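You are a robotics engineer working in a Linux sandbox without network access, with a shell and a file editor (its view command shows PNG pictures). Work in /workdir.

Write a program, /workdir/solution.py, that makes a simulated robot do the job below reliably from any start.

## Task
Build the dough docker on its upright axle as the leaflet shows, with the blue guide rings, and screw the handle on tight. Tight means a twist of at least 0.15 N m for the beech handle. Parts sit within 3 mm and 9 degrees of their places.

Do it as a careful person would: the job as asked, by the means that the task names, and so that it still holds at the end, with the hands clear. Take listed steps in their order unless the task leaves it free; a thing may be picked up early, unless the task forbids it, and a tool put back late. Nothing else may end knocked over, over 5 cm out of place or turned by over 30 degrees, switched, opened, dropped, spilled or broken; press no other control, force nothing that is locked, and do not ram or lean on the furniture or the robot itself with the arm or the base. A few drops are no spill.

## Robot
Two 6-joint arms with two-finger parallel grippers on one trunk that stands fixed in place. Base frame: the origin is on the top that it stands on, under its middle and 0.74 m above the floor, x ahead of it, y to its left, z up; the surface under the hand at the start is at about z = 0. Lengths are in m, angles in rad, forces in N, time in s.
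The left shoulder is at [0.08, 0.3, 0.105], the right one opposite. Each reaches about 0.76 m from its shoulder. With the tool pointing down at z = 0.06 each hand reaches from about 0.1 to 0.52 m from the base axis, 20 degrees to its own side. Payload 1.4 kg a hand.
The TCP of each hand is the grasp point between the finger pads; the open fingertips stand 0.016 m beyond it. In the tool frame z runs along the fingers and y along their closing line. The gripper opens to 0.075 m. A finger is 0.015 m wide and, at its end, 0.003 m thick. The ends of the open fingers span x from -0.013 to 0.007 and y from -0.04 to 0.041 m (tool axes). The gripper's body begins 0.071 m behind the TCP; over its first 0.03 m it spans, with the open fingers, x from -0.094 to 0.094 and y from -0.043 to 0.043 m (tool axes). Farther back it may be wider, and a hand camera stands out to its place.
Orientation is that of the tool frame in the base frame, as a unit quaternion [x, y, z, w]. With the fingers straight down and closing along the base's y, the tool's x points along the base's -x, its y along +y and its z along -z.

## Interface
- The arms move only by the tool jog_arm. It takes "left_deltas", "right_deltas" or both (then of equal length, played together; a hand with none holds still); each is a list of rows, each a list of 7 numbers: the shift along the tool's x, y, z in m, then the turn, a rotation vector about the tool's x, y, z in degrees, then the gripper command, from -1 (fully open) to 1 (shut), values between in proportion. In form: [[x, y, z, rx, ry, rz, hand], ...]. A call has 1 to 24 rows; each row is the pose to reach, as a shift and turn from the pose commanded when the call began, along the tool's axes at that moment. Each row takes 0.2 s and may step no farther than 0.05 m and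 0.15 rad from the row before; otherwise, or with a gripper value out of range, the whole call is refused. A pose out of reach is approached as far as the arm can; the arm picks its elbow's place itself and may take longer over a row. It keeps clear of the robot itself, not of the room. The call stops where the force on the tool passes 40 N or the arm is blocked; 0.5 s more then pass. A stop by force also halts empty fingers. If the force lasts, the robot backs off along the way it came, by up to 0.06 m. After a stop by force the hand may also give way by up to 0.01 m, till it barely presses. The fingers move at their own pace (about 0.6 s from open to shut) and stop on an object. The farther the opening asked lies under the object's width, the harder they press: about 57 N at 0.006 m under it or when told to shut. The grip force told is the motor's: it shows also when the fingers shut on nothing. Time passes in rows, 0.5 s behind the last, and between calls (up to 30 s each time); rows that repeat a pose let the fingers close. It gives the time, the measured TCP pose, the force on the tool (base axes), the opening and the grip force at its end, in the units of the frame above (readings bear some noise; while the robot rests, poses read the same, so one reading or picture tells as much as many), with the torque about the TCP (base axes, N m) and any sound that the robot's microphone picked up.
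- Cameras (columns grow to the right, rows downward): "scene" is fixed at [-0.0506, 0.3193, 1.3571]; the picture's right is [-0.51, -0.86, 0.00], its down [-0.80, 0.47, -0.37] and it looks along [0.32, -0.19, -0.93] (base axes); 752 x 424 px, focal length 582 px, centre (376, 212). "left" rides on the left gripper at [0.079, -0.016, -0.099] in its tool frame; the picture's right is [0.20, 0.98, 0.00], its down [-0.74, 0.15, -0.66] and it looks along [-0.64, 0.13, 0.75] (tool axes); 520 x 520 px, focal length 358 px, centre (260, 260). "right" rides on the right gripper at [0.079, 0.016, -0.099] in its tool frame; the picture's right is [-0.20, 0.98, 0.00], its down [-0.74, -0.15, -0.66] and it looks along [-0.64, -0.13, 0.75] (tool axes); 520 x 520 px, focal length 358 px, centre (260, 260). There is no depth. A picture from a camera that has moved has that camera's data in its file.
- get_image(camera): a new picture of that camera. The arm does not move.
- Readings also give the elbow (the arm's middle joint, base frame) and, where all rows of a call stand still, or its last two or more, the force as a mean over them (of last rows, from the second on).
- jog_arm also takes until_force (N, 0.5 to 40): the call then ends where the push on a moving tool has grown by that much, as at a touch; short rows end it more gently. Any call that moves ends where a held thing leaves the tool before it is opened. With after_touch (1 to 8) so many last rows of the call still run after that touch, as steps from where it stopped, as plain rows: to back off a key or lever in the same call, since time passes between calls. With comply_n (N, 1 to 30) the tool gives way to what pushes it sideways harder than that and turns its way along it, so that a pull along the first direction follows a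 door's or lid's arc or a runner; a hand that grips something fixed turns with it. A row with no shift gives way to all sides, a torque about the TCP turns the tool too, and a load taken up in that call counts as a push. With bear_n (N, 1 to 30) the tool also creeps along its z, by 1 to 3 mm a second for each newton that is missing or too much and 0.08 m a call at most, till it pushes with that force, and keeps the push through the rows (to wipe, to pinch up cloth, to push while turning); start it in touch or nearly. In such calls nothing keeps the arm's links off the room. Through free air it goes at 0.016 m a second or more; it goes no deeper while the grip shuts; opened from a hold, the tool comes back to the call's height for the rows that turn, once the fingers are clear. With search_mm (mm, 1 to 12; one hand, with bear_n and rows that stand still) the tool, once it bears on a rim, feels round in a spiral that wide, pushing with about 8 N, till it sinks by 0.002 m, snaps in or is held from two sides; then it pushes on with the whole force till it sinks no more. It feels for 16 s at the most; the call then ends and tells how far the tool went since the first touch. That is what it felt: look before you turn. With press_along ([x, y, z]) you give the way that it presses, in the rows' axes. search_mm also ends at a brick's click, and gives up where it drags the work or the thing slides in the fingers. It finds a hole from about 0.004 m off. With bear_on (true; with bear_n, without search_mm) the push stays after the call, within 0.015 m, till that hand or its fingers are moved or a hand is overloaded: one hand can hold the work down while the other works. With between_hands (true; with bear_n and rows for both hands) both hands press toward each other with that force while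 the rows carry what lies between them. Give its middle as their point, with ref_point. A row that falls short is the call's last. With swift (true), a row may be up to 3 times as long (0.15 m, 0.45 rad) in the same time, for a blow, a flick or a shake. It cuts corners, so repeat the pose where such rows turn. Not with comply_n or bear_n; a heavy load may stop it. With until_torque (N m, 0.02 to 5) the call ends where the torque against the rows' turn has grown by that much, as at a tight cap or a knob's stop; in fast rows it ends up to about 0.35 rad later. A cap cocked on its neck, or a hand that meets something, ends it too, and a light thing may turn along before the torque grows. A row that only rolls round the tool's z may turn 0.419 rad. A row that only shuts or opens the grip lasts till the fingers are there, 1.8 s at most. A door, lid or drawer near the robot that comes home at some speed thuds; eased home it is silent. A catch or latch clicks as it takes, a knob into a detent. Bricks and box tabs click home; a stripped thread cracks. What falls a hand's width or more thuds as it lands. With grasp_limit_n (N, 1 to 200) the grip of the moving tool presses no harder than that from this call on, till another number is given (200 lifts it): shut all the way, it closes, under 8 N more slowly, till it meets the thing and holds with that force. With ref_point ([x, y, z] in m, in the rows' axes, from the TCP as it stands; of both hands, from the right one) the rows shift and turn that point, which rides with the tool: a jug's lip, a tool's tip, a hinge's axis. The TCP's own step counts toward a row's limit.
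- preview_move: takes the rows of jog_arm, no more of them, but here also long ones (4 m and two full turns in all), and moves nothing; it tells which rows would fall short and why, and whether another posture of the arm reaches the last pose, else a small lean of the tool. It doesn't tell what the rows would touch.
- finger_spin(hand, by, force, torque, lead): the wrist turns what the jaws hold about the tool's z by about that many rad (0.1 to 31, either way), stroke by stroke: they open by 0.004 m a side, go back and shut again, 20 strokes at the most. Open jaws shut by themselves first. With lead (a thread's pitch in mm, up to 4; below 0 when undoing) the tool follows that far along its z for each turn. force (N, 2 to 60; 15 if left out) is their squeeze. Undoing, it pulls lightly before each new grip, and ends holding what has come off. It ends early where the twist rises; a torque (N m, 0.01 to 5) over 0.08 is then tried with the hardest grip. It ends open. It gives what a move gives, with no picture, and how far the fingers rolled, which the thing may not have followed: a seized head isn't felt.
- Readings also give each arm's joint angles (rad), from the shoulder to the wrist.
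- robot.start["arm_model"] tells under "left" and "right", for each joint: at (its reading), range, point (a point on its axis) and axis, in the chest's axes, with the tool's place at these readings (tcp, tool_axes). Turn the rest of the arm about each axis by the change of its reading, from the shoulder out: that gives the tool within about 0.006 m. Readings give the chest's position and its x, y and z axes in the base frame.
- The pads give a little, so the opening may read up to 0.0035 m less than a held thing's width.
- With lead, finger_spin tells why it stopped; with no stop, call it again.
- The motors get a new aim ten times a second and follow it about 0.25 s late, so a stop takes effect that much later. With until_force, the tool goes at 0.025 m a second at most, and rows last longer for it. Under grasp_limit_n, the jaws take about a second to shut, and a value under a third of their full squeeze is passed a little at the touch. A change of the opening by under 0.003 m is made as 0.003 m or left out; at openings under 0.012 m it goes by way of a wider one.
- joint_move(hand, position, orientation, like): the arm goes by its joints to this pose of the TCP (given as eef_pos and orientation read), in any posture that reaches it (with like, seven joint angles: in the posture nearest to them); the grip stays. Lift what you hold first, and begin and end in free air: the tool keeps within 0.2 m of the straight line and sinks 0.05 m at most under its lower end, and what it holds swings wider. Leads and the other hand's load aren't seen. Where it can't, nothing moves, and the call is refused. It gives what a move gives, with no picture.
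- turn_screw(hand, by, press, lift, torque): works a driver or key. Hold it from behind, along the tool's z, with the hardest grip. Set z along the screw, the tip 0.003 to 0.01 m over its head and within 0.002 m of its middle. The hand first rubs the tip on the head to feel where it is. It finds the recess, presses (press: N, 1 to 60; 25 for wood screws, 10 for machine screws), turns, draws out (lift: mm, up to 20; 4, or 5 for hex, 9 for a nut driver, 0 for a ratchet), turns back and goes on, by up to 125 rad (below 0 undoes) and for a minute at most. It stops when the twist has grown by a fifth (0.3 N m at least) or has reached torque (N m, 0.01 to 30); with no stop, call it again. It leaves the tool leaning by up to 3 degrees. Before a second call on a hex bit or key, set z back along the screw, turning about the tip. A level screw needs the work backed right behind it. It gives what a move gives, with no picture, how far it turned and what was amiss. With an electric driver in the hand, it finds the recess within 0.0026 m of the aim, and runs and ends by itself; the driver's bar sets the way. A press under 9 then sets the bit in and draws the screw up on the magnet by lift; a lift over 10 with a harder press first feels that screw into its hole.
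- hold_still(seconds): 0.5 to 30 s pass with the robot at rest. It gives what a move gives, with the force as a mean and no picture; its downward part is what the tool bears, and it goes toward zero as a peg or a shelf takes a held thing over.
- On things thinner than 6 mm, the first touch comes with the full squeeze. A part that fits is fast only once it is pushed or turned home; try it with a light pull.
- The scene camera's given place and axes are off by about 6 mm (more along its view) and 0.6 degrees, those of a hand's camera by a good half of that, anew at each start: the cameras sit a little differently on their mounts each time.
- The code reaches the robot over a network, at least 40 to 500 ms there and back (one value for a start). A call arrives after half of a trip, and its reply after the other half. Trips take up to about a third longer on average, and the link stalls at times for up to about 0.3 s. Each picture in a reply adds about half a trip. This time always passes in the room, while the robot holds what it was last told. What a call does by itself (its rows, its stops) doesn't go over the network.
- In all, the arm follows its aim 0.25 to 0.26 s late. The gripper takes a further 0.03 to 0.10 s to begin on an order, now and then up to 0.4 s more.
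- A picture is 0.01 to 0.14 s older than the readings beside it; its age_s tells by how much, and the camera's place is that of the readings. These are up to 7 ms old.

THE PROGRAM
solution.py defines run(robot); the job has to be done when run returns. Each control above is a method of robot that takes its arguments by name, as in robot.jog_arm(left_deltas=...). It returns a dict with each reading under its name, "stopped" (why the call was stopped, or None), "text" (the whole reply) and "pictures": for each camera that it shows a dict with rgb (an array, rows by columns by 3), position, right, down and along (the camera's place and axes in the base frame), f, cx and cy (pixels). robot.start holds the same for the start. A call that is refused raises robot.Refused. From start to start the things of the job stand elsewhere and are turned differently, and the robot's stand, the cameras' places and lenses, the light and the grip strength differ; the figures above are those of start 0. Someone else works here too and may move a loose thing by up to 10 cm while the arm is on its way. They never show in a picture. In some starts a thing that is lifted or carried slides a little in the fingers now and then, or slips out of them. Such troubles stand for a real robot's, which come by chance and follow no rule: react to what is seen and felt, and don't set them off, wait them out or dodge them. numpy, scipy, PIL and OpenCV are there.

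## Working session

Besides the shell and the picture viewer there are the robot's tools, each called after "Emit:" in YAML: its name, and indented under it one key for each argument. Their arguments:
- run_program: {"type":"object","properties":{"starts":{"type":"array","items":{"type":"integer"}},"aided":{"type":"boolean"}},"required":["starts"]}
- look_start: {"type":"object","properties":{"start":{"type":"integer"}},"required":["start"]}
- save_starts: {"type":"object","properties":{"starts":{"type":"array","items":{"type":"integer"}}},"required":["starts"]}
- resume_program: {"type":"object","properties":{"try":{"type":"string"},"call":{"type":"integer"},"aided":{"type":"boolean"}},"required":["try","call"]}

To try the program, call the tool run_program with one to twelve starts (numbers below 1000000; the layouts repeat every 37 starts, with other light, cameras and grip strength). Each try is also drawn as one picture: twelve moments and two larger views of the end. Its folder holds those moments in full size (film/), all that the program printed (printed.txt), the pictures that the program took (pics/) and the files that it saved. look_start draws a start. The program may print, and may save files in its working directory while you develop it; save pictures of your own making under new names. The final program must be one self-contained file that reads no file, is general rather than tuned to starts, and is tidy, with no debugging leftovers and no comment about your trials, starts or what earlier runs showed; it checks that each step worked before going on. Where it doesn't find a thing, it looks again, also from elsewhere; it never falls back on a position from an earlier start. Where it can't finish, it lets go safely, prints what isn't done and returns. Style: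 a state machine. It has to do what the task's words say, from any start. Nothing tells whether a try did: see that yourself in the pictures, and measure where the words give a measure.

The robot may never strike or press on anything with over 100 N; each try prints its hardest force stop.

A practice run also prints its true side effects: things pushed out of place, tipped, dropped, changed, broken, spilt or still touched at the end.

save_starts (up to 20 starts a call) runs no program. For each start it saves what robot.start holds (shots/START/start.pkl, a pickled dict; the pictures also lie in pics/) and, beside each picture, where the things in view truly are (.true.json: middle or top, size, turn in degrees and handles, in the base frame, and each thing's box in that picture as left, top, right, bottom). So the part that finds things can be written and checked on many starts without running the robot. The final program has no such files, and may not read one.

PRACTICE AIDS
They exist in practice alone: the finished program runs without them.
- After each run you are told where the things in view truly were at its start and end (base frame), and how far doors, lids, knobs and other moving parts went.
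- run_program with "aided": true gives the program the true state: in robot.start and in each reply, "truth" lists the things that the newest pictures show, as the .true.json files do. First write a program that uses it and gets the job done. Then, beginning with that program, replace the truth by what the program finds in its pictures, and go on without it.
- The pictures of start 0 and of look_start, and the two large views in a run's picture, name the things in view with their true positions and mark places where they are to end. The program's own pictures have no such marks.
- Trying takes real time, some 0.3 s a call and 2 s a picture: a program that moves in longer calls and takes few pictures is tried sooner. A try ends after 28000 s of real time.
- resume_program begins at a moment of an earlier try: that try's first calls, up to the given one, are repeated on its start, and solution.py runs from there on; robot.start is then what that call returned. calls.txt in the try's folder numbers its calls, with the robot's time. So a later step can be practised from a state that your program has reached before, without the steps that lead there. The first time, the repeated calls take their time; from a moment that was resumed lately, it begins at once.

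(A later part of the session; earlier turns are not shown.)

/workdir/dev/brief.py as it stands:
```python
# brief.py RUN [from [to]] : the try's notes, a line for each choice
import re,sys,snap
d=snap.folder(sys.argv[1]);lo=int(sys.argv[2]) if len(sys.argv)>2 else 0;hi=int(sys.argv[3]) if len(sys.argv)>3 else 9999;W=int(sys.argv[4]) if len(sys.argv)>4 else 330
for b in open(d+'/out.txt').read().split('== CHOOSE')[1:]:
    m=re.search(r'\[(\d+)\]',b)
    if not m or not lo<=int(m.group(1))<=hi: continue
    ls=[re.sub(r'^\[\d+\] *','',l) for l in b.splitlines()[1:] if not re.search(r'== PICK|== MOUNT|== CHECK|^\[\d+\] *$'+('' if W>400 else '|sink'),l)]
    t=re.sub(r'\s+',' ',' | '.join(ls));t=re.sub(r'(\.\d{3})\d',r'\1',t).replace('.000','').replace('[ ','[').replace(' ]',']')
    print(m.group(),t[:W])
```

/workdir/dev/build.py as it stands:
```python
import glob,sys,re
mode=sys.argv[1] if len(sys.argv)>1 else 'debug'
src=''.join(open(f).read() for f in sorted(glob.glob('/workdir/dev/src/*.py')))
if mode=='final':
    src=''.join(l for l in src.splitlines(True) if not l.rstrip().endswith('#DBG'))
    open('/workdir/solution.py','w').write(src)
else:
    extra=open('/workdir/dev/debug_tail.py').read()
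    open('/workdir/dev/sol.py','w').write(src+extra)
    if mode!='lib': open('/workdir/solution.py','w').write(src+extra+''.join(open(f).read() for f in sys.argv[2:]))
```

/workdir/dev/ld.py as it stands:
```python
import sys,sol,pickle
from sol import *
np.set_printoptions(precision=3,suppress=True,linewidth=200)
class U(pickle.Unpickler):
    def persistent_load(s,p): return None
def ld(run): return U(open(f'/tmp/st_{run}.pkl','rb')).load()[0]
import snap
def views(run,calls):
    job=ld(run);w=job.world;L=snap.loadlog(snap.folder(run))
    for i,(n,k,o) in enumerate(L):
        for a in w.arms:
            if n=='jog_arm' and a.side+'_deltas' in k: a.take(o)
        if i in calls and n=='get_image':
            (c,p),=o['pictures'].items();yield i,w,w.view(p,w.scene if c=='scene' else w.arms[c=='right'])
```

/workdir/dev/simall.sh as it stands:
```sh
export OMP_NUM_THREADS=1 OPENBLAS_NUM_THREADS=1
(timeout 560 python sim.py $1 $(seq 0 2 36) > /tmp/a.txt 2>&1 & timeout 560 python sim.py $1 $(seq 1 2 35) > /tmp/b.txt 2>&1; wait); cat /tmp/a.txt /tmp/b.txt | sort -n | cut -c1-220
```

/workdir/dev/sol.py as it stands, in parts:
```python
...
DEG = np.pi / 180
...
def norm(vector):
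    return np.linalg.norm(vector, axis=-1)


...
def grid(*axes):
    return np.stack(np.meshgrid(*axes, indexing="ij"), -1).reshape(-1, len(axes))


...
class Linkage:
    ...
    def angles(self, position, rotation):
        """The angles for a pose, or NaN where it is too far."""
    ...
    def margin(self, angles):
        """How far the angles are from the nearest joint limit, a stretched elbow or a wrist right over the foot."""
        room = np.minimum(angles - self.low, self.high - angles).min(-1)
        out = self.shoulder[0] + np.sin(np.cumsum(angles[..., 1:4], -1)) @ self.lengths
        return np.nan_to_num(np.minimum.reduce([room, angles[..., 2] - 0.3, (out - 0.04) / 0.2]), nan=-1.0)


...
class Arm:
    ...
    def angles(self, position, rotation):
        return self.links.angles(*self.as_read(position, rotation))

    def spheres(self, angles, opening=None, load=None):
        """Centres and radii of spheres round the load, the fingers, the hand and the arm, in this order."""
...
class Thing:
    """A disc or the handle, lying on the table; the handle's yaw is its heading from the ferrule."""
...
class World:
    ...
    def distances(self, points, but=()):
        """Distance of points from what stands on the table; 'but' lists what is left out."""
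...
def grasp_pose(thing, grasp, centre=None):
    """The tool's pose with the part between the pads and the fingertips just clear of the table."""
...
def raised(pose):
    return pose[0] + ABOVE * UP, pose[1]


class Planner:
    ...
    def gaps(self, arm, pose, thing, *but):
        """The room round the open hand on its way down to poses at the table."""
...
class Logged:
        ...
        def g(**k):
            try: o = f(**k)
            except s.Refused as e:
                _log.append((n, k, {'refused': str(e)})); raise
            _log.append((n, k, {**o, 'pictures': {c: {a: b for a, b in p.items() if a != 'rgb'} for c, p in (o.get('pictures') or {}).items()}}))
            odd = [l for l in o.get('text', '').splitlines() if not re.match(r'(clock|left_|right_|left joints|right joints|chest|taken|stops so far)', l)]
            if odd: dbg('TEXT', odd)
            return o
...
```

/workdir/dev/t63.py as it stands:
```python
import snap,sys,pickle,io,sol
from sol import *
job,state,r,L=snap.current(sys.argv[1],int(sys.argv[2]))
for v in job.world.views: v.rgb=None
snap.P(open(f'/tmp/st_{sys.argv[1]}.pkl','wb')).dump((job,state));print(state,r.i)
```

```bash
cd /workdir/dev; cat drops.py; bash simall.sh 1 | cut -c1-150 | grep -E "SEARCH|\[|CRASH"; grep -h "slipped" -B6 -A12 ../runs/020_start156/out.txt | cut -c1-170 | head -40
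```

```text
# practice only: lets parts fall on purpose and spoils the believed hold, to try the recovery
_rng = np.random.default_rng(int(time.time() * 1000) % 100000 + __import__('os').getpid())
_send, _count, _pick = Arm.send, [None], Job.pick
def _dropping(self, poses, **options):
    if self.span and _count[0] is not None and not self.relaxing:
        if _count[0] < len(poses):
            k, _count[0], span = _count[0], None, self.span
            _send(self, poses[:k])
            dbg('DROP at', self.pose[0].round(3))
            self.span, self.opening = None, min(span + 0.008, OPENING)
            _send(self, (list(poses[k:k + 3]) + [poses[-1]] * 3)[:3])
            self.span, self.opening = span, 0.0
            return _send(self, [self.aim] * 4)
        _count[0] -= len(poses)
    return _send(self, poses, **options)
Arm.send = _dropping
def _picking(self):
    draw = _rng.random()
    _count[0] = int(_rng.integers(2, 30)) if draw < P_DROP else None
    state = _pick(self)
    if state is State.MOUNT and draw > 1 - P_SLIDE:
        self.hold = self.hold._replace(point=self.hold.point + [_rng.choice([-1, 1]) * _rng.uniform(0.003, 0.009), 0, _rng.uniform(-0.006, 0.003)])
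        dbg('SLIDE', self.hold)
    return state
Job.pick = _picking
P_DROP, P_SLIDE = 0.33, 0.07
8 108 10s 285 0.11 lr llllllrlrrrr right 70 97.9610 120  ['the right arm has no free way'] 
19 119 23s 222 0.09 l llllllll SEARCH  ['blue ring']
[86]    sink 0.0200 [ 0.1 -0.4 -0.4]
[87]  fit [-1.   0.2  0.3] 0.9861
[90]    sink 0.0000 [-0.4 -0.1 -0.7]
[91]  shut 0.0551
[92] == MOUNT ['blue ring']
[93] TEXT ['stopped in row 4 (left hand): the held thing left the tool; the commanded pose is now the measured one']
[93] TROUBLE the part slipped out of the left hand
[93] == SLIP ['blue ring']
[93] LOST blue ring [0.4561 0.0491 0.1221]
[94] == CHOOSE ['blue ring']
[94] plan left blue ring [ 0.1427 -0.0451] [282.  39.   0.] -9.9000 -0.9126 None
[94] == PICK ['blue ring']
[97]  fit [-0.8  1.2  0.8] 1.0000
[99]    sink 0.0200 [ 0.9 -1.7 -0.5]
[100]  fit [-0.9  0.9  0.4] 0.9722
[103]    sink 0.0000 [ 0.1  0.5 -1.3]
[104]  shut 0.0554
[105] == MOUNT ['blue ring']
[109]    sink 0.0220 [1.  0.6 0.3]
```

```bash
cd /workdir/dev; rm -f /tmp/st_*.pkl /tmp/cur.pkl; python build.py debug; free -m; df -h /workdir | tail -1
```

```text
               total        used        free      shared  buff/cache   available
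Mem:            3984         329        3494          13         393        3655
Swap:              0           0           0
/dev/vda        252G  5.3G   76G   7% /
```

Emit:
run_program:
  starts: [183,187,208,190,189,193,194,196,197,199,201,204]

```text
start 183: the program ran to its end; ended at 805 s after 563 calls; force stops 0; side effects: none; picture: runs/022_start183/film.png
truly, at the start (base frame, m): blue guide ring middle [0.396, 0.283, 0.006], turned -6.0 degrees; white studded wheel middle [0.294, 0.356, 0.007], turned -82.0 degrees; black spacer middle [0.389, 0.543, 0.006], turned -75.0 degrees; white studded wheel middle [0.223, 0.274, 0.007], turned 179.0 degrees; black spacer middle [0.287, 0.256, 0.006], turned -130.0 degrees; white studded wheel middle [0.294, 0.577, 0.007], turned 90.0 degrees; black spacer middle [0.37, 0.496, 0.006], turned -67.0 degrees; white studded wheel middle [0.438, 0.62, 0.007], turned -152.0 degrees; blue guide ring middle [0.483, 0.398, 0.006], turned -11.0 degrees; brass collar middle [0.314, 0.187, 0.005], turned -50.0 degrees; beech handle middle [0.271, 0.427, 0.015], turned -121.0 degrees; round wooden spice caddy middle [0.375, -0.23, 0.017], turned -90.0 degrees; spice caddy leaflet middle [0.634, -0.25, 0.133], turned -90.0 degrees; docker axle middle [0.355, 0.43, 0.108], turned -90.0 degrees; beige coriander pot middle [0.37, -0.06, 0.021], turned 0.0 degrees; green fennel pot middle [0.455, -0.06, 0.021], turned 0.0 degrees
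truly, at the end (base frame, m): blue guide ring middle [0.355, 0.431, 0.182], turned 18.0 degrees; white studded wheel middle [0.355, 0.43, 0.144], turned -70.0 degrees; white studded wheel middle [0.355, 0.43, 0.12], turned 65.0 degrees; white studded wheel middle [0.354, 0.43, 0.095], turned -166.0 degrees; blue guide ring middle [0.354, 0.43, 0.082], turned -2.0 degrees; beech handle middle [0.355, 0.43, 0.236], turned -133.0 degrees
The handle took 4.2 turns and a twist of 0.59 N m.
The docker is built and its handle is tight.

start 187: the program ran to its end; ended at 1080 s after 634 calls; force stops 0; side effects: none; picture: runs/022_start187/film.png
truly, at the start (base frame, m): blue guide ring middle [0.319, 0.497, 0.006], turned 4.0 degrees; white studded wheel middle [0.346, 0.406, 0.007], turned 114.0 degrees; white studded wheel middle [0.148, 0.376, 0.007], turned -167.0 degrees; black spacer middle [0.231, 0.294, 0.006], turned 173.0 degrees; white studded wheel middle [0.334, 0.295, 0.007], turned 37.0 degrees; black spacer middle [0.169, 0.244, 0.006], turned 106.0 degrees; white studded wheel middle [0.215, 0.481, 0.007], turned 6.0 degrees; blue guide ring middle [0.111, 0.127, 0.006], turned 124.0 degrees; brass collar middle [0.246, 0.2, 0.005], turned -6.0 degrees; beech handle middle [0.484, 0.277, 0.015], turned 8.0 degrees; spice caddy leaflet middle [0.534, -0.3, 0.133], turned -90.0 degrees; round wooden spice caddy middle [0.275, -0.28, 0.017], turned -90.0 degrees; red guide ring middle [0.335, 0.67, 0.006], turned 90.0 degrees; green fennel pot middle [0.355, -0.11, 0.021], turned 0.0 degrees; beige coriander pot middle [0.27, -0.11, 0.021], turned 0.0 degrees; docker axle middle [0.255, 0.38, 0.108], turned -90.0 degrees
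truly, at the end (base frame, m): blue guide ring middle [0.254, 0.38, 0.082], turned 4.0 degrees; white studded wheel middle [0.255, 0.379, 0.144], turned -153.0 degrees; white studded wheel middle [0.254, 0.38, 0.095], turned 54.0 degrees; white studded wheel middle [0.254, 0.38, 0.12], turned 66.0 degrees; blue guide ring middle [0.255, 0.38, 0.182], turned -106.0 degrees; beech handle middle [0.255, 0.38, 0.236], turned -139.0 degrees; round wooden spice caddy middle [0.275, -0.28, 0.017], turned -90.0 degrees
pick: the left arm fell short
pick: the left arm fell short
The handle took 4.1 turns and a twist of 0.60 N m.
The docker is built and its handle is tight.

start 208: the program ran to its end; ended at 967 s after 603 calls; force stops 0; side effects: none; picture: runs/022_start208/film.png
truly, at the start (base frame, m): blue guide ring middle [0.509, 0.276, 0.006], turned -8.0 degrees; white studded wheel middle [0.174, 0.347, 0.007], turned -5.0 degrees; black spacer middle [0.253, 0.36, 0.006], turned 120.0 degrees; white studded wheel middle [0.34, 0.242, 0.007], turned 63.0 degrees; black spacer middle [0.131, 0.509, 0.006], turned -11.0 degrees; white studded wheel middle [0.225, 0.67, 0.007], turned -17.0 degrees; black spacer middle [0.298, 0.569, 0.006], turned 124.0 degrees; white studded wheel middle [0.387, 0.692, 0.007], turned 103.0 degrees; blue guide ring middle [0.403, 0.601, 0.006], turned -78.0 degrees; brass collar middle [0.074, 0.661, 0.005], turned 179.0 degrees; beech handle middle [0.223, 0.176, 0.015], turned 85.0 degrees; red guide ring middle [0.43, 0.27, 0.006], turned 90.0 degrees; round wooden spice caddy middle [0.325, -0.18, 0.017], turned -90.0 degrees; spice caddy leaflet middle [0.584, -0.2, 0.133], turned -90.0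 degrees; docker axle middle [0.305, 0.48, 0.108], turned -90.0 degrees; yellow turmeric pot middle [0.375, 0.06, 0.021], turned 0.0 degrees
truly, at the end (base frame, m): blue guide ring middle [0.304, 0.48, 0.082], turned 17.0 degrees; white studded wheel middle [0.305, 0.479, 0.169], turned -40.0 degrees; white studded wheel middle [0.304, 0.48, 0.144], turned 106.0 degrees; white studded wheel middle [0.304, 0.48, 0.12], turned -53.0 degrees; white studded wheel middle [0.305, 0.48, 0.095], turned 86.0 degrees; blue guide ring middle [0.304, 0.48, 0.182], turned -64.0 degrees; beech handle middle [0.305, 0.48, 0.236], turned -148.0 degrees
The handle took 4.2 turns and a twist of 0.64 N m.
The docker is built and its handle is tight.

start 190: the program ran to its end; ended at 921 s after 569 calls; force stops 0; side effects: none; picture: runs/022_start190/film.png
truly, at the start (base frame, m): blue guide ring middle [0.147, 0.027, 0.006], turned 100.0 degrees; white studded wheel middle [0.43, -0.328, 0.007], turned -9.0 degrees; black spacer middle [0.301, 0.098, 0.006], turned -8.0 degrees; white studded wheel middle [0.524, -0.168, 0.007], turned -59.0 degrees; black spacer middle [0.251, 0.063, 0.006], turned 161.0 degrees; white studded wheel middle [0.235, -0.251, 0.007], turned 178.0 degrees; black spacer middle [0.356, 0.04, 0.006], turned -86.0 degrees; white studded wheel middle [0.278, -0.028, 0.007], turned -44.0 degrees; blue guide ring middle [0.587, -0.056, 0.006], turned -135.0 degrees; brass collar middle [0.544, -0.002, 0.005], turned 177.0 degrees; beech handle middle [0.63, -0.012, 0.015], turned 131.0 degrees; dough docker leaflet middle [0.426, 0.256, 0.133], turned -45.0 degrees; red guide ring middle [0.223, 0.18, 0.006],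 turned 135.0 degrees; docker axle middle [0.371, -0.081, 0.108], turned -45.0 degrees; black mustard pot middle [0.598, -0.435, 0.021], turned 45.0 degrees; red guide ring middle [0.608, -0.141, 0.006], turned 135.0 degrees
truly, at the end (base frame, m): blue guide ring middle [0.371, -0.082, 0.082], turned 57.0 degrees; white studded wheel middle [0.371, -0.081, 0.12], turned 27.0 degrees; white studded wheel middle [0.371, -0.082, 0.095], turned -40.0 degrees; white studded wheel middle [0.371, -0.082, 0.144], turned -74.0 degrees; blue guide ring middle [0.371, -0.081, 0.182], turned -122.0 degrees; beech handle middle [0.371, -0.081, 0.236], turned 96.0 degrees; dough docker leaflet middle [0.426, 0.256, 0.133], turned -45.0 degrees
pick: the right arm has no free way
The handle took 4.1 turns and a twist of 0.59 N m.
The docker is built and its handle is tight.

start 189: the program ran to its end; ended at 759 s after 534 calls; force stops 0; side effects: none; picture: runs/022_start189/film.png
truly, at the start (base frame, m): blue guide ring middle [0.309, 0.181, 0.006], turned -129.0 degrees; white studded wheel middle [0.166, 0.167, 0.007], turned 134.0 degrees; black spacer middle [0.486, 0.252, 0.006], turned -2.0 degrees; white studded wheel middle [0.547, -0.04, 0.007], turned 14.0 degrees; black spacer middle [0.282, -0.05, 0.006], turned -71.0 degrees; white studded wheel middle [0.435, 0.073, 0.007], turned 142.0 degrees; black spacer middle [0.432, -0.047, 0.006], turned 171.0 degrees; white studded wheel middle [0.416, 0.218, 0.007], turned -58.0 degrees; blue guide ring middle [0.217, -0.176, 0.006], turned 24.0 degrees; brass collar middle [0.441, 0.142, 0.005], turned 122.0 degrees; beech handle middle [0.393, -0.189, 0.015], turned -41.0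 degrees; red guide ring middle [0.435, 0.32, 0.006], turned 90.0 degrees; yellow turmeric pot middle [0.425, -0.39, 0.021], turned 0.0 degrees; brown cumin pot middle [0.345, -0.385, 0.021], turned 0.0 degrees; white salt pot middle [0.505, -0.385, 0.021], turned 0.0 degrees; red guide ring middle [0.48, -0.18, 0.006], turned 90.0 degrees
truly, at the end (base frame, m): blue guide ring middle [0.355, 0.03, 0.082], turned -153.0 degrees; white studded wheel middle [0.354, 0.03, 0.144], turned 80.0 degrees; white studded wheel middle [0.355, 0.03, 0.12], turned 14.0 degrees; white studded wheel middle [0.354, 0.03, 0.169], turned -139.0 degrees; white studded wheel middle [0.354, 0.03, 0.095], turned -93.0 degrees; blue guide ring middle [0.354, 0.03, 0.182], turned 97.0 degrees; brass collar middle [0.354, 0.03, 0.192], turned 90.0 degrees; beech handle middle [0.355, 0.03, 0.236], turned -136.0 degrees; red chilli pot middle [0.285, -0.46, 0.021], turned 0.0 degrees; black mustard pot middle [0.265, -0.38, 0.021], turned 0.0 degrees; brown cumin pot middle [0.345, -0.385, 0.021], turned 0.0 degrees; beige coriander pot middle [0.37, -0.46, 0.021], turned 0.0 degrees; yellow turmeric pot middle [0.425, -0.39, 0.021], turned 0.0 degrees; round wooden spice caddy middle [0.375, -0.63, 0.017], turned -90.0 degrees; green fennel pot middle [0.455, -0.46, 0.021], turned 0.0 degrees; red guide ring middle [0.435, 0.32, 0.006], turned 90.0 degrees
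The handle took 4.1 turns and a twist of 0.47 N m.
The docker is built and its handle is tight.

start 193: the program ran to its end; ended at 847 s after 528 calls; force stops 0; side effects: none; picture: runs/022_start193/film.png
truly, at the start (base frame, m): blue guide ring middle [0.431, 0.07, 0.006], turned -116.0 degrees; white studded wheel middle [0.488, -0.145, 0.007], turned -21.0 degrees; black spacer middle [0.439, -0.069, 0.006], turned -58.0 degrees; white studded wheel middle [0.307, -0.3, 0.007], turned 158.0 degrees; black spacer middle [0.22, 0.097, 0.006], turned -85.0 degrees; white studded wheel middle [0.255, 0.186, 0.007], turned -94.0 degrees; black spacer middle [0.446, -0.021, 0.006], turned 105.0 degrees; white studded wheel middle [0.341, 0.057, 0.007], turned -73.0 degrees; blue guide ring middle [0.151, -0.046, 0.006], turned -46.0 degrees; brass collar middle [0.267, -0.175, 0.005], turned 99.0 degrees; beech handle middle [0.242, -0.015, 0.015], turned 79.0 degrees; red guide ring middle [0.435, 0.22, 0.006], turned 90.0 degrees; red guide ring middle [0.48, -0.28, 0.006], turned 90.0 degrees; yellow turmeric pot middle [0.425, -0.49, 0.021], turned 0.0 degrees; brown cumin pot middle [0.345, -0.485, 0.021], turned 0.0 degrees; dough docker leaflet middle [0.607, 0.184, 0.133], turned -87.0 degrees
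truly, at the end (base frame, m): blue guide ring middle [0.355, -0.071, 0.082], turned -143.0 degrees; white studded wheel middle [0.355, -0.071, 0.12], turned -14.0 degrees; black spacer middle [0.355, -0.07, 0.157], turned -30.0 degrees; white studded wheel middle [0.355, -0.07, 0.169], turned -157.0 degrees; white studded wheel middle [0.355, -0.07, 0.144], turned -163.0 degrees; white studded wheel middle [0.355, -0.07, 0.095], turned -88.0 degrees; blue guide ring middle [0.355, -0.07, 0.182], turned -67.0 degrees; beech handle middle [0.355, -0.07, 0.236], turned -146.0 degrees; brown cumin pot middle [0.345, -0.485, 0.021], turned 0.0 degrees; beige coriander pot middle [0.37, -0.56, 0.021], turned 0.0 degrees; yellow turmeric pot middle [0.425, -0.49, 0.021], turned 0.0 degrees; green fennel pot middle [0.455, -0.56, 0.021], turned 0.0 degrees
The handle took 4.0 turns and a twist of 0.63 N m.
The docker is built and its handle is tight.

start 194: the program ran to its end; ended at 918 s after 519 calls; force stops 0; side effects: none; picture: runs/022_start194/film.png
truly, at the start (base frame, m): blue guide ring middle [0.256, 0.298, 0.006], turned -112.0 degrees; white studded wheel middle [0.537, -0.04, 0.007], turned -109.0 degrees; black spacer middle [0.312, -0.177, 0.006], turned 142.0 degrees; white studded wheel middle [0.386, -0.118, 0.007], turned -88.0 degrees; black spacer middle [0.186, -0.039, 0.006], turned -36.0 degrees; white studded wheel middle [0.198, 0.08, 0.007], turned 106.0 degrees; black spacer middle [0.485, 0.076, 0.006], turned -8.0 degrees; white studded wheel middle [0.365, 0.14, 0.007], turned 9.0 degrees; blue guide ring middle [0.423, -0.022, 0.006], turned 22.0 degrees; brass collar middle [0.42, -0.207, 0.005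], turned -121.0 degrees; beech handle middle [0.464, 0.259, 0.015], turned -34.0 degrees; red guide ring middle [0.435, 0.32, 0.006], turned 90.0 degrees; yellow turmeric pot middle [0.425, -0.39, 0.021], turned 0.0 degrees; brown cumin pot middle [0.345, -0.385, 0.021], turned 0.0 degrees; white salt pot middle [0.505, -0.385, 0.021], turned 0.0 degrees; red guide ring middle [0.48, -0.18, 0.006], turned 90.0 degrees
truly, at the end (base frame, m): blue guide ring middle [0.354, 0.03, 0.082], turned 172.0 degrees; white studded wheel middle [0.355, 0.03, 0.095], turned -85.0 degrees; white studded wheel middle [0.354, 0.03, 0.144], turned 132.0 degrees; white studded wheel middle [0.355, 0.03, 0.12], turned -24.0 degrees; blue guide ring middle [0.355, 0.03, 0.182], turned -54.0 degrees; beech handle middle [0.355, 0.03, 0.236], turned 133.0 degrees; red chilli pot middle [0.285, -0.46, 0.021], turned 0.0 degrees; black mustard pot middle [0.265, -0.38, 0.021], turned 0.0 degrees; brown cumin pot middle [0.345, -0.385, 0.021], turned 0.0 degrees; beige coriander pot middle [0.37, -0.46, 0.021], turned 0.0 degrees; round wooden spice caddy middle [0.375, -0.63, 0.017], turned -90.0 degrees; yellow turmeric pot middle [0.425, -0.39, 0.021], turned 0.0 degrees; green fennel pot middle [0.455, -0.46, 0.021], turned 0.0 degrees
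The handle took 4.1 turns and a twist of 0.50 N m.
The docker is built and its handle is tight.

start 196: the program ran to its end; ended at 756 s after 524 calls; force stops 0; side effects: none; picture: runs/022_start196/film.png
truly, at the start (base frame, m): blue guide ring middle [0.434, -0.061, 0.006], turned -92.0 degrees; white studded wheel middle [0.311, 0.15, 0.007], turned -144.0 degrees; black spacer middle [0.493, 0.067, 0.006], turned 168.0 degrees; white studded wheel middle [0.367, -0.179, 0.007], turned 171.0 degrees; black spacer middle [0.105, -0.017, 0.006], turned 50.0 degrees; white studded wheel middle [0.449, 0.203, 0.007], turned -87.0 degrees; black spacer middle [0.444, 0.119, 0.006], turned -148.0 degrees; white studded wheel middle [0.172, 0.077, 0.007], turned 136.0 degrees; blue guide ring middle [0.209, -0.203, 0.006], turned 20.0 degrees; brass collar middle [0.299, -0.105, 0.005], turned -95.0 degrees; beech handle middle [0.237, -0.015, 0.015], turned 71.0 degrees; red guide ring middle [0.435, 0.32, 0.006], turned 90.0 degrees; yellow turmeric pot middle [0.425, -0.39, 0.021], turned 0.0 degrees; brown cumin pot middle [0.345, -0.385, 0.021], turned 0.0 degrees; white salt pot middle [0.505, -0.385, 0.021], turned 0.0 degrees; red guide ring middle [0.48, -0.18, 0.006], turned 90.0 degrees
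truly, at the end (base frame, m): blue guide ring middle [0.355, 0.031, 0.082], turned -119.0 degrees; white studded wheel middle [0.355, 0.03, 0.095], turned -161.0 degrees; white studded wheel middle [0.355, 0.03, 0.12], turned -174.0 degrees; white studded wheel middle [0.355, 0.031, 0.144], turned -123.0 degrees; white studded wheel middle [0.355, 0.03, 0.169], turned 179.0 degrees; blue guide ring middle [0.355, 0.03, 0.182], turned 111.0 degrees; brass collar middle [0.355, 0.03, 0.192], turned -80.0 degrees; beech handle middle [0.355, 0.03, 0.236], turned -136.0 degrees; red chilli pot middle [0.285, -0.46, 0.021], turned 0.0 degrees; black mustard pot middle [0.265, -0.38, 0.021], turned 0.0 degrees; brown cumin pot middle [0.345, -0.385, 0.021], turned 0.0 degrees; beige coriander pot middle [0.37, -0.46, 0.021], turned 0.0 degrees; round wooden spice caddy middle [0.375, -0.63, 0.017], turned -90.0 degrees; yellow turmeric pot middle [0.425, -0.39, 0.021], turned 0.0 degrees; green fennel pot middle [0.455, -0.46, 0.021], turned 0.0 degrees; red guide ring middle [0.435, 0.32, 0.006], turned 90.0 degrees
The handle took 4.0 turns and a twist of 0.78 N m.
The docker is built and its handle is tight.

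start 197: the program ran to its end; ended at 919 s after 539 calls; force stops 0; side effects: none; picture: runs/022_start197/film.png
truly, at the start (base frame, m): blue guide ring middle [0.431, 0.183, 0.006], turned 177.0 degrees; white studded wheel middle [0.357, -0.18, 0.007], turned 99.0 degrees; black spacer middle [0.366, -0.107, 0.006], turned 122.0 degrees; white studded wheel middle [0.132, -0.082, 0.007], turned 75.0 degrees; black spacer middle [0.45, 0.111, 0.006], turned 84.0 degrees; white studded wheel middle [0.203, 0.167, 0.007], turned -54.0 degrees; black spacer middle [0.28, 0.066, 0.006], turned 52.0 degrees; white studded wheel middle [0.327, 0.229, 0.007], turned 46.0 degrees; blue guide ring middle [0.148, 0.008, 0.006], turned 145.0 degrees; brass collar middle [0.243, -0.269, 0.005], turned -69.0 degrees; beech handle middle [0.456, 0.037, 0.015], turned 93.0 degrees; red guide ring middle [0.435, 0.32, 0.006], turned 90.0 degrees; yellow turmeric pot middle [0.425, -0.39, 0.021], turned 0.0 degrees; brown cumin pot middle [0.345, -0.385, 0.021], turned 0.0 degrees; white salt pot middle [0.505, -0.385, 0.021], turned 0.0 degrees; red guide ring middle [0.48, -0.18, 0.006], turned 90.0 degrees
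truly, at the end (base frame, m): blue guide ring middle [0.355, 0.03, 0.082], turned 145.0 degrees; white studded wheel middle [0.354, 0.03, 0.095], turned 116.0 degrees; white studded wheel middle [0.355, 0.03, 0.144], turned 119.0 degrees; white studded wheel middle [0.355, 0.031, 0.12], turned 11.0 degrees; blue guide ring middle [0.355, 0.031, 0.182], turned 165.0 degrees; beech handle middle [0.355, 0.03, 0.236], turned 133.0 degrees; red chilli pot middle [0.285, -0.46, 0.021], turned 0.0 degrees; black mustard pot middle [0.265, -0.38, 0.021], turned 0.0 degrees; brown cumin pot middle [0.345, -0.385, 0.021], turned 0.0 degrees; beige coriander pot middle [0.37, -0.46, 0.021], turned 0.0 degrees; yellow turmeric pot middle [0.425, -0.39, 0.021], turned 0.0 degrees; round wooden spice caddy middle [0.375, -0.63, 0.017], turned -90.0 degrees; green fennel pot middle [0.455, -0.46, 0.021], turned 0.0 degrees
pick: the left hand does not get down to the table
The handle took 4.0 turns and a twist of 0.77 N m.
The docker is built and its handle is tight.

start 199: the program ran to its end; ended at 957 s after 560 calls; force stops 0; side effects: none; picture: runs/022_start199/film.png
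truly, at the start (base frame, m): blue guide ring middle [0.481, 0.142, 0.006], turned 11.0 degrees; white studded wheel middle [0.465, 0.031, 0.007], turned -61.0 degrees; black spacer middle [0.292, 0.125, 0.006], turned 96.0 degrees; white studded wheel middle [0.426, -0.086, 0.007], turned 30.0 degrees; black spacer middle [0.183, 0.131, 0.006], turned 168.0 degrees; white studded wheel middle [0.409, 0.24, 0.007], turned -124.0 degrees; black spacer middle [0.338, 0.168, 0.006], turned 102.0 degrees; white studded wheel middle [0.319, 0.281, 0.007], turned 15.0 degrees; blue guide ring middle [0.147, -0.118, 0.006], turned 154.0 degrees; brass collar middle [0.261, 0.042, 0.005], turned -117.0 degrees; beech handle middle [0.571, -0.034, 0.015], turned -171.0 degrees; red guide ring middle [0.435, 0.32, 0.006], turned 90.0 degrees; yellow turmeric pot middle [0.425, -0.39, 0.021], turned 0.0 degrees; brown cumin pot middle [0.345, -0.385, 0.021], turned 0.0 degrees; white salt pot middle [0.505, -0.385, 0.021], turned 0.0 degrees; red guide ring middle [0.48, -0.18, 0.006], turned 90.0 degrees
truly, at the end (base frame, m): blue guide ring middle [0.354, 0.03, 0.082], turned -19.0 degrees; white studded wheel middle [0.354, 0.03, 0.144], turned 13.0 degrees; white studded wheel middle [0.355, 0.031, 0.12], turned -166.0 degrees; white studded wheel middle [0.355, 0.031, 0.095], turned -28.0 degrees; blue guide ring middle [0.355, 0.03, 0.182], turned -163.0 degrees; beech handle middle [0.355, 0.03, 0.236], turned 105.0 degrees; red chilli pot middle [0.285, -0.46, 0.021], turned 0.0 degrees; black mustard pot middle [0.265, -0.38, 0.021], turned 0.0 degrees; brown cumin pot middle [0.345, -0.385, 0.021], turned 0.0 degrees; beige coriander pot middle [0.37,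 -0.46, 0.021], turned 0.0 degrees; round wooden spice caddy middle [0.375, -0.63, 0.017], turned -90.0 degrees; yellow turmeric pot middle [0.425, -0.39, 0.021], turned 0.0 degrees; green fennel pot middle [0.455, -0.46, 0.021], turned 0.0 degrees
The handle took 4.1 turns and a twist of 0.60 N m.
The docker is built and its handle is tight.

start 201: the program ran to its end; ended at 931 s after 548 calls; force stops 0; side effects: none; picture: runs/022_start201/film.png
truly, at the start (base frame, m): blue guide ring middle [0.456, 0.073, 0.006], turned -138.0 degrees; white studded wheel middle [0.431, -0.078, 0.007], turned -78.0 degrees; black spacer middle [0.29, 0.242, 0.006], turned -62.0 degrees; white studded wheel middle [0.27, -0.262, 0.007], turned -97.0 degrees; black spacer middle [0.357, 0.169, 0.006], turned -93.0 degrees; white studded wheel middle [0.251, -0.035, 0.007], turned -94.0 degrees; black spacer middle [0.256, 0.147, 0.006], turned -148.0 degrees; white studded wheel middle [0.384, 0.236, 0.007], turned 126.0 degrees; blue guide ring middle [0.1, -0.155, 0.006], turned 15.0 degrees; brass collar middle [0.329, -0.159, 0.005], turned 104.0 degrees; beech handle middle [0.199, 0.161, 0.015], turned 96.0 degrees; red guide ring middle [0.435, 0.32, 0.006], turned 90.0 degrees; yellow turmeric pot middle [0.425, -0.39, 0.021], turned 0.0 degrees; brown cumin pot middle [0.345, -0.385, 0.021], turned 0.0 degrees; white salt pot middle [0.505, -0.385, 0.021], turned 0.0 degrees; red guide ring middle [0.48, -0.18, 0.006], turned 90.0 degrees
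truly, at the end (base frame, m): blue guide ring middle [0.355, 0.03, 0.082], turned -158.0 degrees; white studded wheel middle [0.354, 0.03, 0.144], turned -72.0 degrees; white studded wheel middle [0.355, 0.03, 0.12], turned -75.0 degrees; white studded wheel middle [0.355, 0.03, 0.095], turned 93.0 degrees; blue guide ring middle [0.355, 0.031, 0.182], turned -26.0 degrees; beech handle middle [0.355, 0.03, 0.236], turned 131.0 degrees; red chilli pot middle [0.285, -0.46, 0.021], turned 0.0 degrees; black mustard pot middle [0.265, -0.38, 0.021], turned 0.0 degrees; brown cumin pot middle [0.345, -0.385, 0.021], turned 0.0 degrees; beige coriander pot middle [0.37, -0.46, 0.021], turned 0.0 degrees; round wooden spice caddy middle [0.375, -0.63, 0.017], turned -90.0 degrees; yellow turmeric pot middle [0.425, -0.39, 0.021], turned 0.0 degrees; green fennel pot middle [0.455, -0.46, 0.021], turned 0.0 degrees; red guide ring middle [0.435, 0.32, 0.006], turned 90.0 degrees
The handle took 4.1 turns and a twist of 0.79 N m.
The docker is built and its handle is tight.

start 204: the program ran to its end; ended at 687 s after 381 calls; force stops 0; side effects: none; picture: runs/022_start204/film.png
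truly, at the start (base frame, m): blue guide ring middle [0.579, 0.111, 0.006], turned 32.0 degrees; white studded wheel middle [0.5, -0.164, 0.007], turned -161.0 degrees; black spacer middle [0.156, -0.008, 0.006], turned -117.0 degrees; white studded wheel middle [0.374, -0.082, 0.007], turned 79.0 degrees; black spacer middle [0.331, -0.175, 0.006], turned 80.0 degrees; white studded wheel middle [0.387, 0.033, 0.007], turned -170.0 degrees; black spacer middle [0.282, 0.095, 0.006], turned 167.0 degrees; white studded wheel middle [0.255, 0.255, 0.007], turned 2.0 degrees; blue guide ring middle [0.156, 0.102, 0.006], turned 15.0 degrees; brass collar middle [0.385, 0.239, 0.005], turned -61.0 degrees; beech handle middle [0.288, 0.01, 0.015], turned -39.0 degrees; yellow turmeric pot middle [0.425, -0.29, 0.021], turned 0.0 degrees; brown cumin pot middle [0.345, -0.285, 0.021], turned 0.0 degrees; beige coriander pot middle [0.37, -0.36, 0.021], turned 0.0 degrees; green fennel pot middle [0.455, -0.36, 0.021], turned 0.0 degrees; white salt pot middle [0.505, -0.285, 0.021], turned 0.0 degrees
truly, at the end (base frame, m): blue guide ring middle [0.579, 0.111, 0.006], turned 32.0 degrees; white studded wheel middle [0.355, 0.13, 0.17], turned -100.0 degrees; white studded wheel middle [0.354, 0.131, 0.095], turned 91.0 degrees; white studded wheel middle [0.354, 0.13, 0.145], turned -68.0 degrees; white studded wheel middle [0.354, 0.13, 0.12], turned -59.0 degrees; blue guide ring middle [0.354, 0.13, 0.083], turned 9.0 degrees; brass collar middle [0.385, 0.239, 0.005], turned -61.0 degrees; beech handle middle [0.288, 0.01, 0.015], turned -39.0 degrees; red chilli pot middle [0.285, -0.36, 0.021], turned 0.0 degrees; black mustard pot middle [0.265, -0.28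, 0.021], turned 0.0 degrees; round wooden spice caddy middle [0.375, -0.53, 0.017], turned -90.0 degrees; beige coriander pot middle [0.37, -0.36, 0.021], turned 0.0 degrees; brown cumin pot middle [0.345, -0.285, 0.021], turned 0.0 degrees; green fennel pot middle [0.455, -0.36, 0.021], turned 0.0 degrees; red guide ring middle [0.435, 0.42, 0.006], turned 90.0 degrees; yellow turmeric pot middle [0.425, -0.29, 0.021], turned 0.0 degrees
There is no blue ring to be had.
Not done: blue ring, collar, handle, screwing
```

```bash
cd /workdir/dev; grep -E "builders|leaflet|plate" ../runs/022_start204/out.txt | tail -3 | cut -c1-600; python brief.py 022_start204 0 9999 110 | head -14; grep -h "cpu" ../runs/022*/out.txt | tr '\n' ' '; OMP_NUM_THREADS=2 python t63.py 022_start204 280
```

```text
[67] plate [ 0.3533  0.1311 -0.096 ] 0.8980
[67] leaflet [0.4895 0.3881 0.96  ] 0.9904
[67] builders ['left'] [('blue ring', 22, [0.153, 0.104]), ('blue ring', 28, [0.579, 0.112]), ('red ring', 57, [0.479, -0.08]), ('wheel', 46, [0.253, 0.256]), ('wheel', 67, [0.372, -0.082]), ('wheel', 53, [0.385, 0.034]), ('wheel', 38, [0.499, -0.165]), ('spacer', 36, [0.154, -0.007]), ('spacer', 48, [0.329, -0.175]), ('spacer', 56, [0.28, 0.096]), ('collar', 1, [0.261, -0.683]), ('collar', 0, [0.426, -0.829]), ('collar', 31, [0.384, 0.241]), ('collar', 1, [0.744, -0.811]), ('collar', 1, [0.775, -0.591]), ('red ring', 1, [0.289, -0.368]), ('red ring', 14, [0.434, 0.422]), ('handle', 20, [0.288
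[67] plan left blue ring [0.153 0.103] [336. 33. 0.] -9.800 -0.522 None | fit [-1.7 0.3 1.7] 0.986 | fit [-1.6 0.6 
[93] plan left wheel [0.372 -0.081] [318. 33. 0.] -10.100 -0.522 None | fit [-0.9 -0. 0.5] 0.940 | fit [-0.8 0.4 0.
[117] plan left spacer [0.329 -0.175] [300. 33. 0.] -10.100 -0.522 None | fit [-2.4 1.7 2.7] 0.902 | fit [-2.8 2.9 3
[146] plan left wheel [0.253 0.256] [30. 33. 0.] -9.700 -0.522 None | fit [0.1 0.3 0.2] 0.881 | fit [0. 0.4 0.5] 0.6
[172] plan left spacer [0.154 -0.007] [288. 33. 0.] -10.100 -0.522 None | fit [-1.4 2.2 2.5] 0.986 | fit [-1.7 2.9 2
[196] plan left wheel [0.384 0.034] [228. 30. 0.] -8.500 -0.522 None | fit [-0.5 -0.1 -0.1] 0.928 | fit [-0.1 0. 0.2
[222] plan left spacer [0.280 0.096] [18. 36. 0.] -9.500 -0.522 None | fit [-1.6 -0.8 1.6] 0.972 | fit [-1.6 -0.4 1.
[248] plan right wheel [0.499 -0.164] [18. 33. 0.] -10.200 None [0.16 -0.03 0.349] | fit [-0.9 0.1 0.7] 0.952 | fit 
[268] plan left wheel [0.16 -0.03] [270. 33. 0.] -10.200 -0.522 None | fit [-0.5 0.8 0.8] 0.892 | fit [-0.8 0.9 0.9]
[295] == SEARCH ['blue ring']
[298] == SEARCH ['blue ring']
[300] == SEARCH ['blue ring']
[303] == SEARCH ['blue ring']
[306] == SEARCH ['blue ring']
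[564] cpu 48.1707 MB 322 [635] cpu 63.2606 MB 322 [535] cpu 52.1305 MB 303 [570] cpu 52.7955 MB 320 [529] cpu 47.4264 MB 317 [520] cpu 45.9779 MB 301 [525] cpu 48.5030 MB 320 [540] cpu 49.6997 MB 321 [561] cpu 56.6185 MB 311 [549] cpu 54.9454 MB 301 [382] cpu 84.9793 MB 389 [604] cpu 47.0136 MB 316 CHECK 291
```

View /workdir/runs/022_start204/film/00_0s.png

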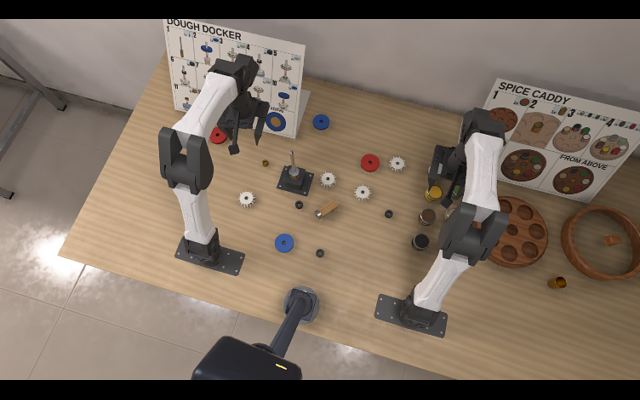

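```bash
cd /workdir/dev; cat > t67.py <<'E'
from ld import *
job=ld('022_start204');w,pl=job.world,job.planner
t=min(w.things,key=lambda t:norm(t.xy-[0.579,0.112]));w.seat=0.177
G=grid(np.arange(0,360,6),np.arange(-45,52,3),[0])*DEG
for arm in w.arms:
    pose=grasp_pose(t,G);g=pl.gaps(arm,pose,t);o=np.argsort(-g)[:6];print(arm.side,arm.errors[11:14])
    for i in o:
        for nm,p in (('low',(pose[0][i],pose[1][i])),('high',raised((pose[0][i],pose[1][i])))):
            a=arm.angles(*p)
            if not np.isfinite(a).all(): print(G[i]/DEG,nm,'nan');continue
            c,r=arm.spheres(a,opening=0.074);d=w.distances(c,(t,'table'))-r;d2=w.distances(c,(t,'table','clutter'))-r;k=d[:-6].argmin()
            print(G[i]/DEG,round(g[i]*1e3),nm,'margin',arm.links.margin(a).round(2),(a/DEG).round(),'sphere',k,round(d[k]*1e3),round(d2[k]*1e3),c[k],'above',((c[:,2]-r)[8:].min()*1e3).round())
for r in np.arange(0.6,0.7,0.01):
    arm=w.arms[1];t2=Thing('spacer',arm.base[:2]+[r,0]);p=grasp_pose(t2,np.array([[0,45*DEG,0]]));print(r.round(2),arm.links.angles(*p)[0,2].round(2),arm.links.angles(*raised(p))[0,2].round(2),end=' | ')
print(arm.links.low/DEG,arm.links.high/DEG,arm.links.lengths,arm.links.wrist,arm.links.shoulder,arm.base)
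E
python t67.py
```

```text
left [-0.007  0.005  0.001]
[222. -33.   0.] 6 low margin 0.1 [ -33.   61.   35.   76.   31. -112.] sphere 33 8 8 [0.369 0.103 0.252] above 6.0
[222. -33.   0.] 6 high margin 0.1 [ -33.   61.   24.   88.   30. -112.] sphere 28 18 18 [0.574 0.131 0.208] above 56.0
[222. -36.   0.] 1 low margin 0.1 [ -33.   60.   38.   74.   33. -112.] sphere 33 7 7 [0.366 0.099 0.249] above 1.0
[222. -36.   0.] 1 high margin 0.1 [ -33.   59.   28.   84.   33. -112.] sphere 28 23 23 [0.569 0.126 0.208] above 51.0
[222. -30.   0.] -2 low margin 0.09 [ -32.   62.   32.   79.   28. -113.] sphere 33 8 8 [0.372 0.106 0.254] above 11.0
[222. -30.   0.] -2 high margin 0.03 [ -32.   63.   19.   92.   28. -113.] sphere 28 13 13 [0.58  0.136 0.207] above 58.0
[336.  27.   0.] -3 low margin 0.32 [-19.  55.  36.  64.  -3.  -9.] sphere 8 -3 -3 [0.587 0.156 0.063] above 43.0
[336.  27.   0.] -3 high margin 0.04 [-19.  58.  20.  78.  -3.  -9.] sphere 8 -3 -3 [0.587 0.156 0.113] above 58.0
[342.  27.   0.] -4 low margin 0.32 [-20.  55.  36.  64.  -0.  -3.] sphere 8 -4 -4 [0.582 0.156 0.063] above 43.0
[342.  27.   0.] -4 high margin 0.05 [-20.  58.  20.  77.  -0.  -3.] sphere 8 -4 -4 [0.582 0.156 0.113] above 58.0
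[348.  27.   0.] -4 low margin 0.31 [-20.  55.  35.  64.   3.   3.] sphere 8 -4 -4 [0.578 0.156 0.063] above 43.0
[348.  27.   0.] -4 high margin 0.03 [-20.  58.  19.  78.   3.   3.] sphere 8 -4 -4 [0.578 0.156 0.113] above 58.0
right [ 0.007 -0.002 -0.001]
[36. 51.  0.] -4 low margin 0.39 [39. 59. 40. 28. -2. -1.] sphere 12 -2 -2 [0.547 0.159 0.113] above -4.0
[36. 51.  0.] -4 high margin 0.23 [39. 58. 31. 39. -2. -1.] sphere 12 -1 -1 [0.547 0.159 0.163] above 46.0
[42. 51.  0.] -4 low margin 0.39 [38. 59. 40. 28.  3.  3.] sphere 12 2 2 [0.543 0.156 0.113] above -4.0
[42. 51.  0.] -4 high margin 0.23 [38. 58. 31. 39.  3.  3.] sphere 12 4 4 [0.543 0.156 0.163] above 46.0
[48. 51.  0.] -4 low margin 0.37 [37. 59. 39. 29.  9.  8.] sphere 12 6 6 [0.538 0.152 0.113] above -4.0
[48. 51.  0.] -4 high margin 0.21 [37. 58. 29. 40.  9.  8.] sphere 12 10 10 [0.538 0.152 0.163] above 46.0
[54. 51.  0.] -4 low margin 0.33 [36. 61. 36. 31. 14. 12.] sphere 12 10 10 [0.534 0.147 0.113] above -4.0
[54. 51.  0.] -4 high margin 0.15 [36. 60. 26. 42. 14. 12.] sphere 12 16 16 [0.534 0.147 0.163] above 46.0
[60. 51.  0.] -4 low margin 0.26 [35. 63. 32. 35. 20. 17.] sphere 12 15 15 [0.531 0.143 0.113] above -4.0
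[60. 51.  0.] -4 high margin 0.04 [35. 63. 20. 47. 20. 17.] sphere 12 22 22 [0.531 0.143 0.163] above 46.0
[30. 51.  0.] -4 low margin 0.37 [40. 59. 39. 29. -8. -6.] sphere 12 -4 -4 [0.553 0.162 0.113] above -4.0
[30. 51.  0.] -4 high margin 0.21 [40. 58. 29. 40. -8. -6.] sphere 12 -4 -4 [0.553 0.162 0.163] above 46.0
0.6 1.02 0.89 | 0.61 0.94 0.81 | 0.62 0.86 0.71 | 0.63 0.76 0.59 | 0.64 0.65 0.45 | 0.65 0.52 0.24 | 0.66 0.34 nan | 0.67 nan nan | 0.68 nan nan | 0.69 nan nan | [-147.994  -87.989  -11.787  -74.22   -88.005 -118.004] [173.006 118.011 161.213 101.78   87.995 117.996] [0.264 0.252 0.074] [-0.044 -0.    -0.166] [0.02  0.105] [ 0.06 -0.3   0.  ]
```

```bash
cd /workdir/dev; grep -n "raised\|ABOVE\|\.sink(\|descend(" src/*.py | cut -c1-190
```

```text
src/4_world.py:340:        """Joint angles for a path to pass through: drawn back from its ends, raised, swung round and scattered."""
src/5_plan.py:13:ABOVE = 0.05
src/5_plan.py:61:def raised(pose):
src/5_plan.py:62:    return pose[0] + ABOVE * UP, pose[1]
src/5_plan.py:116:        low, high = arm.angles(*pose), arm.angles(*raised(pose))
src/5_plan.py:130:            poses = [over(tip + height * UP, hold, yaws) for height in (ABOVE, 0, -0.015 if kind == "handle" else -0.075)]
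src/5_plan.py:196:                                 for at in (angles, arm.angles(*raised(poses))))
src/6_job.py:228:    def descend(self, pose, heights, tolerance):
src/6_job.py:231:        arm.sink(pose, heights)
src/6_job.py:233:            arm.sink(pose, heights[-1:])
src/6_job.py:237:            arm.move(raised(pose))
src/6_job.py:246:        hover, arm.opening = raised(grasp_pose(thing, grasp)), opening_for(thing)
src/6_job.py:259:                arm.sink(grasp_pose(thing, grasp, centre), [0.034, 0.02])
src/6_job.py:260:        self.descend(grasp_pose(thing, grasp, centre), [0.012, 0.005, 0.0], 0.005)
src/6_job.py:274:        arm.move(raised(self.gripped), step=0.015)
src/6_job.py:283:        index = world.travel(arm, *arm.angles(positions + ABOVE * UP, rotations))
src/6_job.py:284:        self.descend((positions[index], rotations[index]), [0.025, 0.012, 0.005, 0.0005], 0.015)
src/6_job.py:287:        arm.move(raised((positions[index], rotations[index])))
src/6_job.py:315:        arm.sink(pose, [0.013, 0.008, 0.004], self.hold.point)
src/6_job.py:323:        world.travel(arm, arm.angles(*self.on_axle(ABOVE)), arm.angles(*self.on_axle(0.035)))
src/6_job.py:324:        arm.sink(self.on_axle(0), [0.035, 0.022], self.hold.point)
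src/6_job.py:354:            self.arm.move(raised(pose), step=0.015)
src/6_job.py:380:        arm.move(self.on_axle(ABOVE), step=0.02)
src/6_job.py:398:        world.travel(arm, arm.angles(*raised(pose(stroke / 2))))
src/6_job.py:423:        arm.move(raised(pose(stroke / 2)), step=0.015)
```

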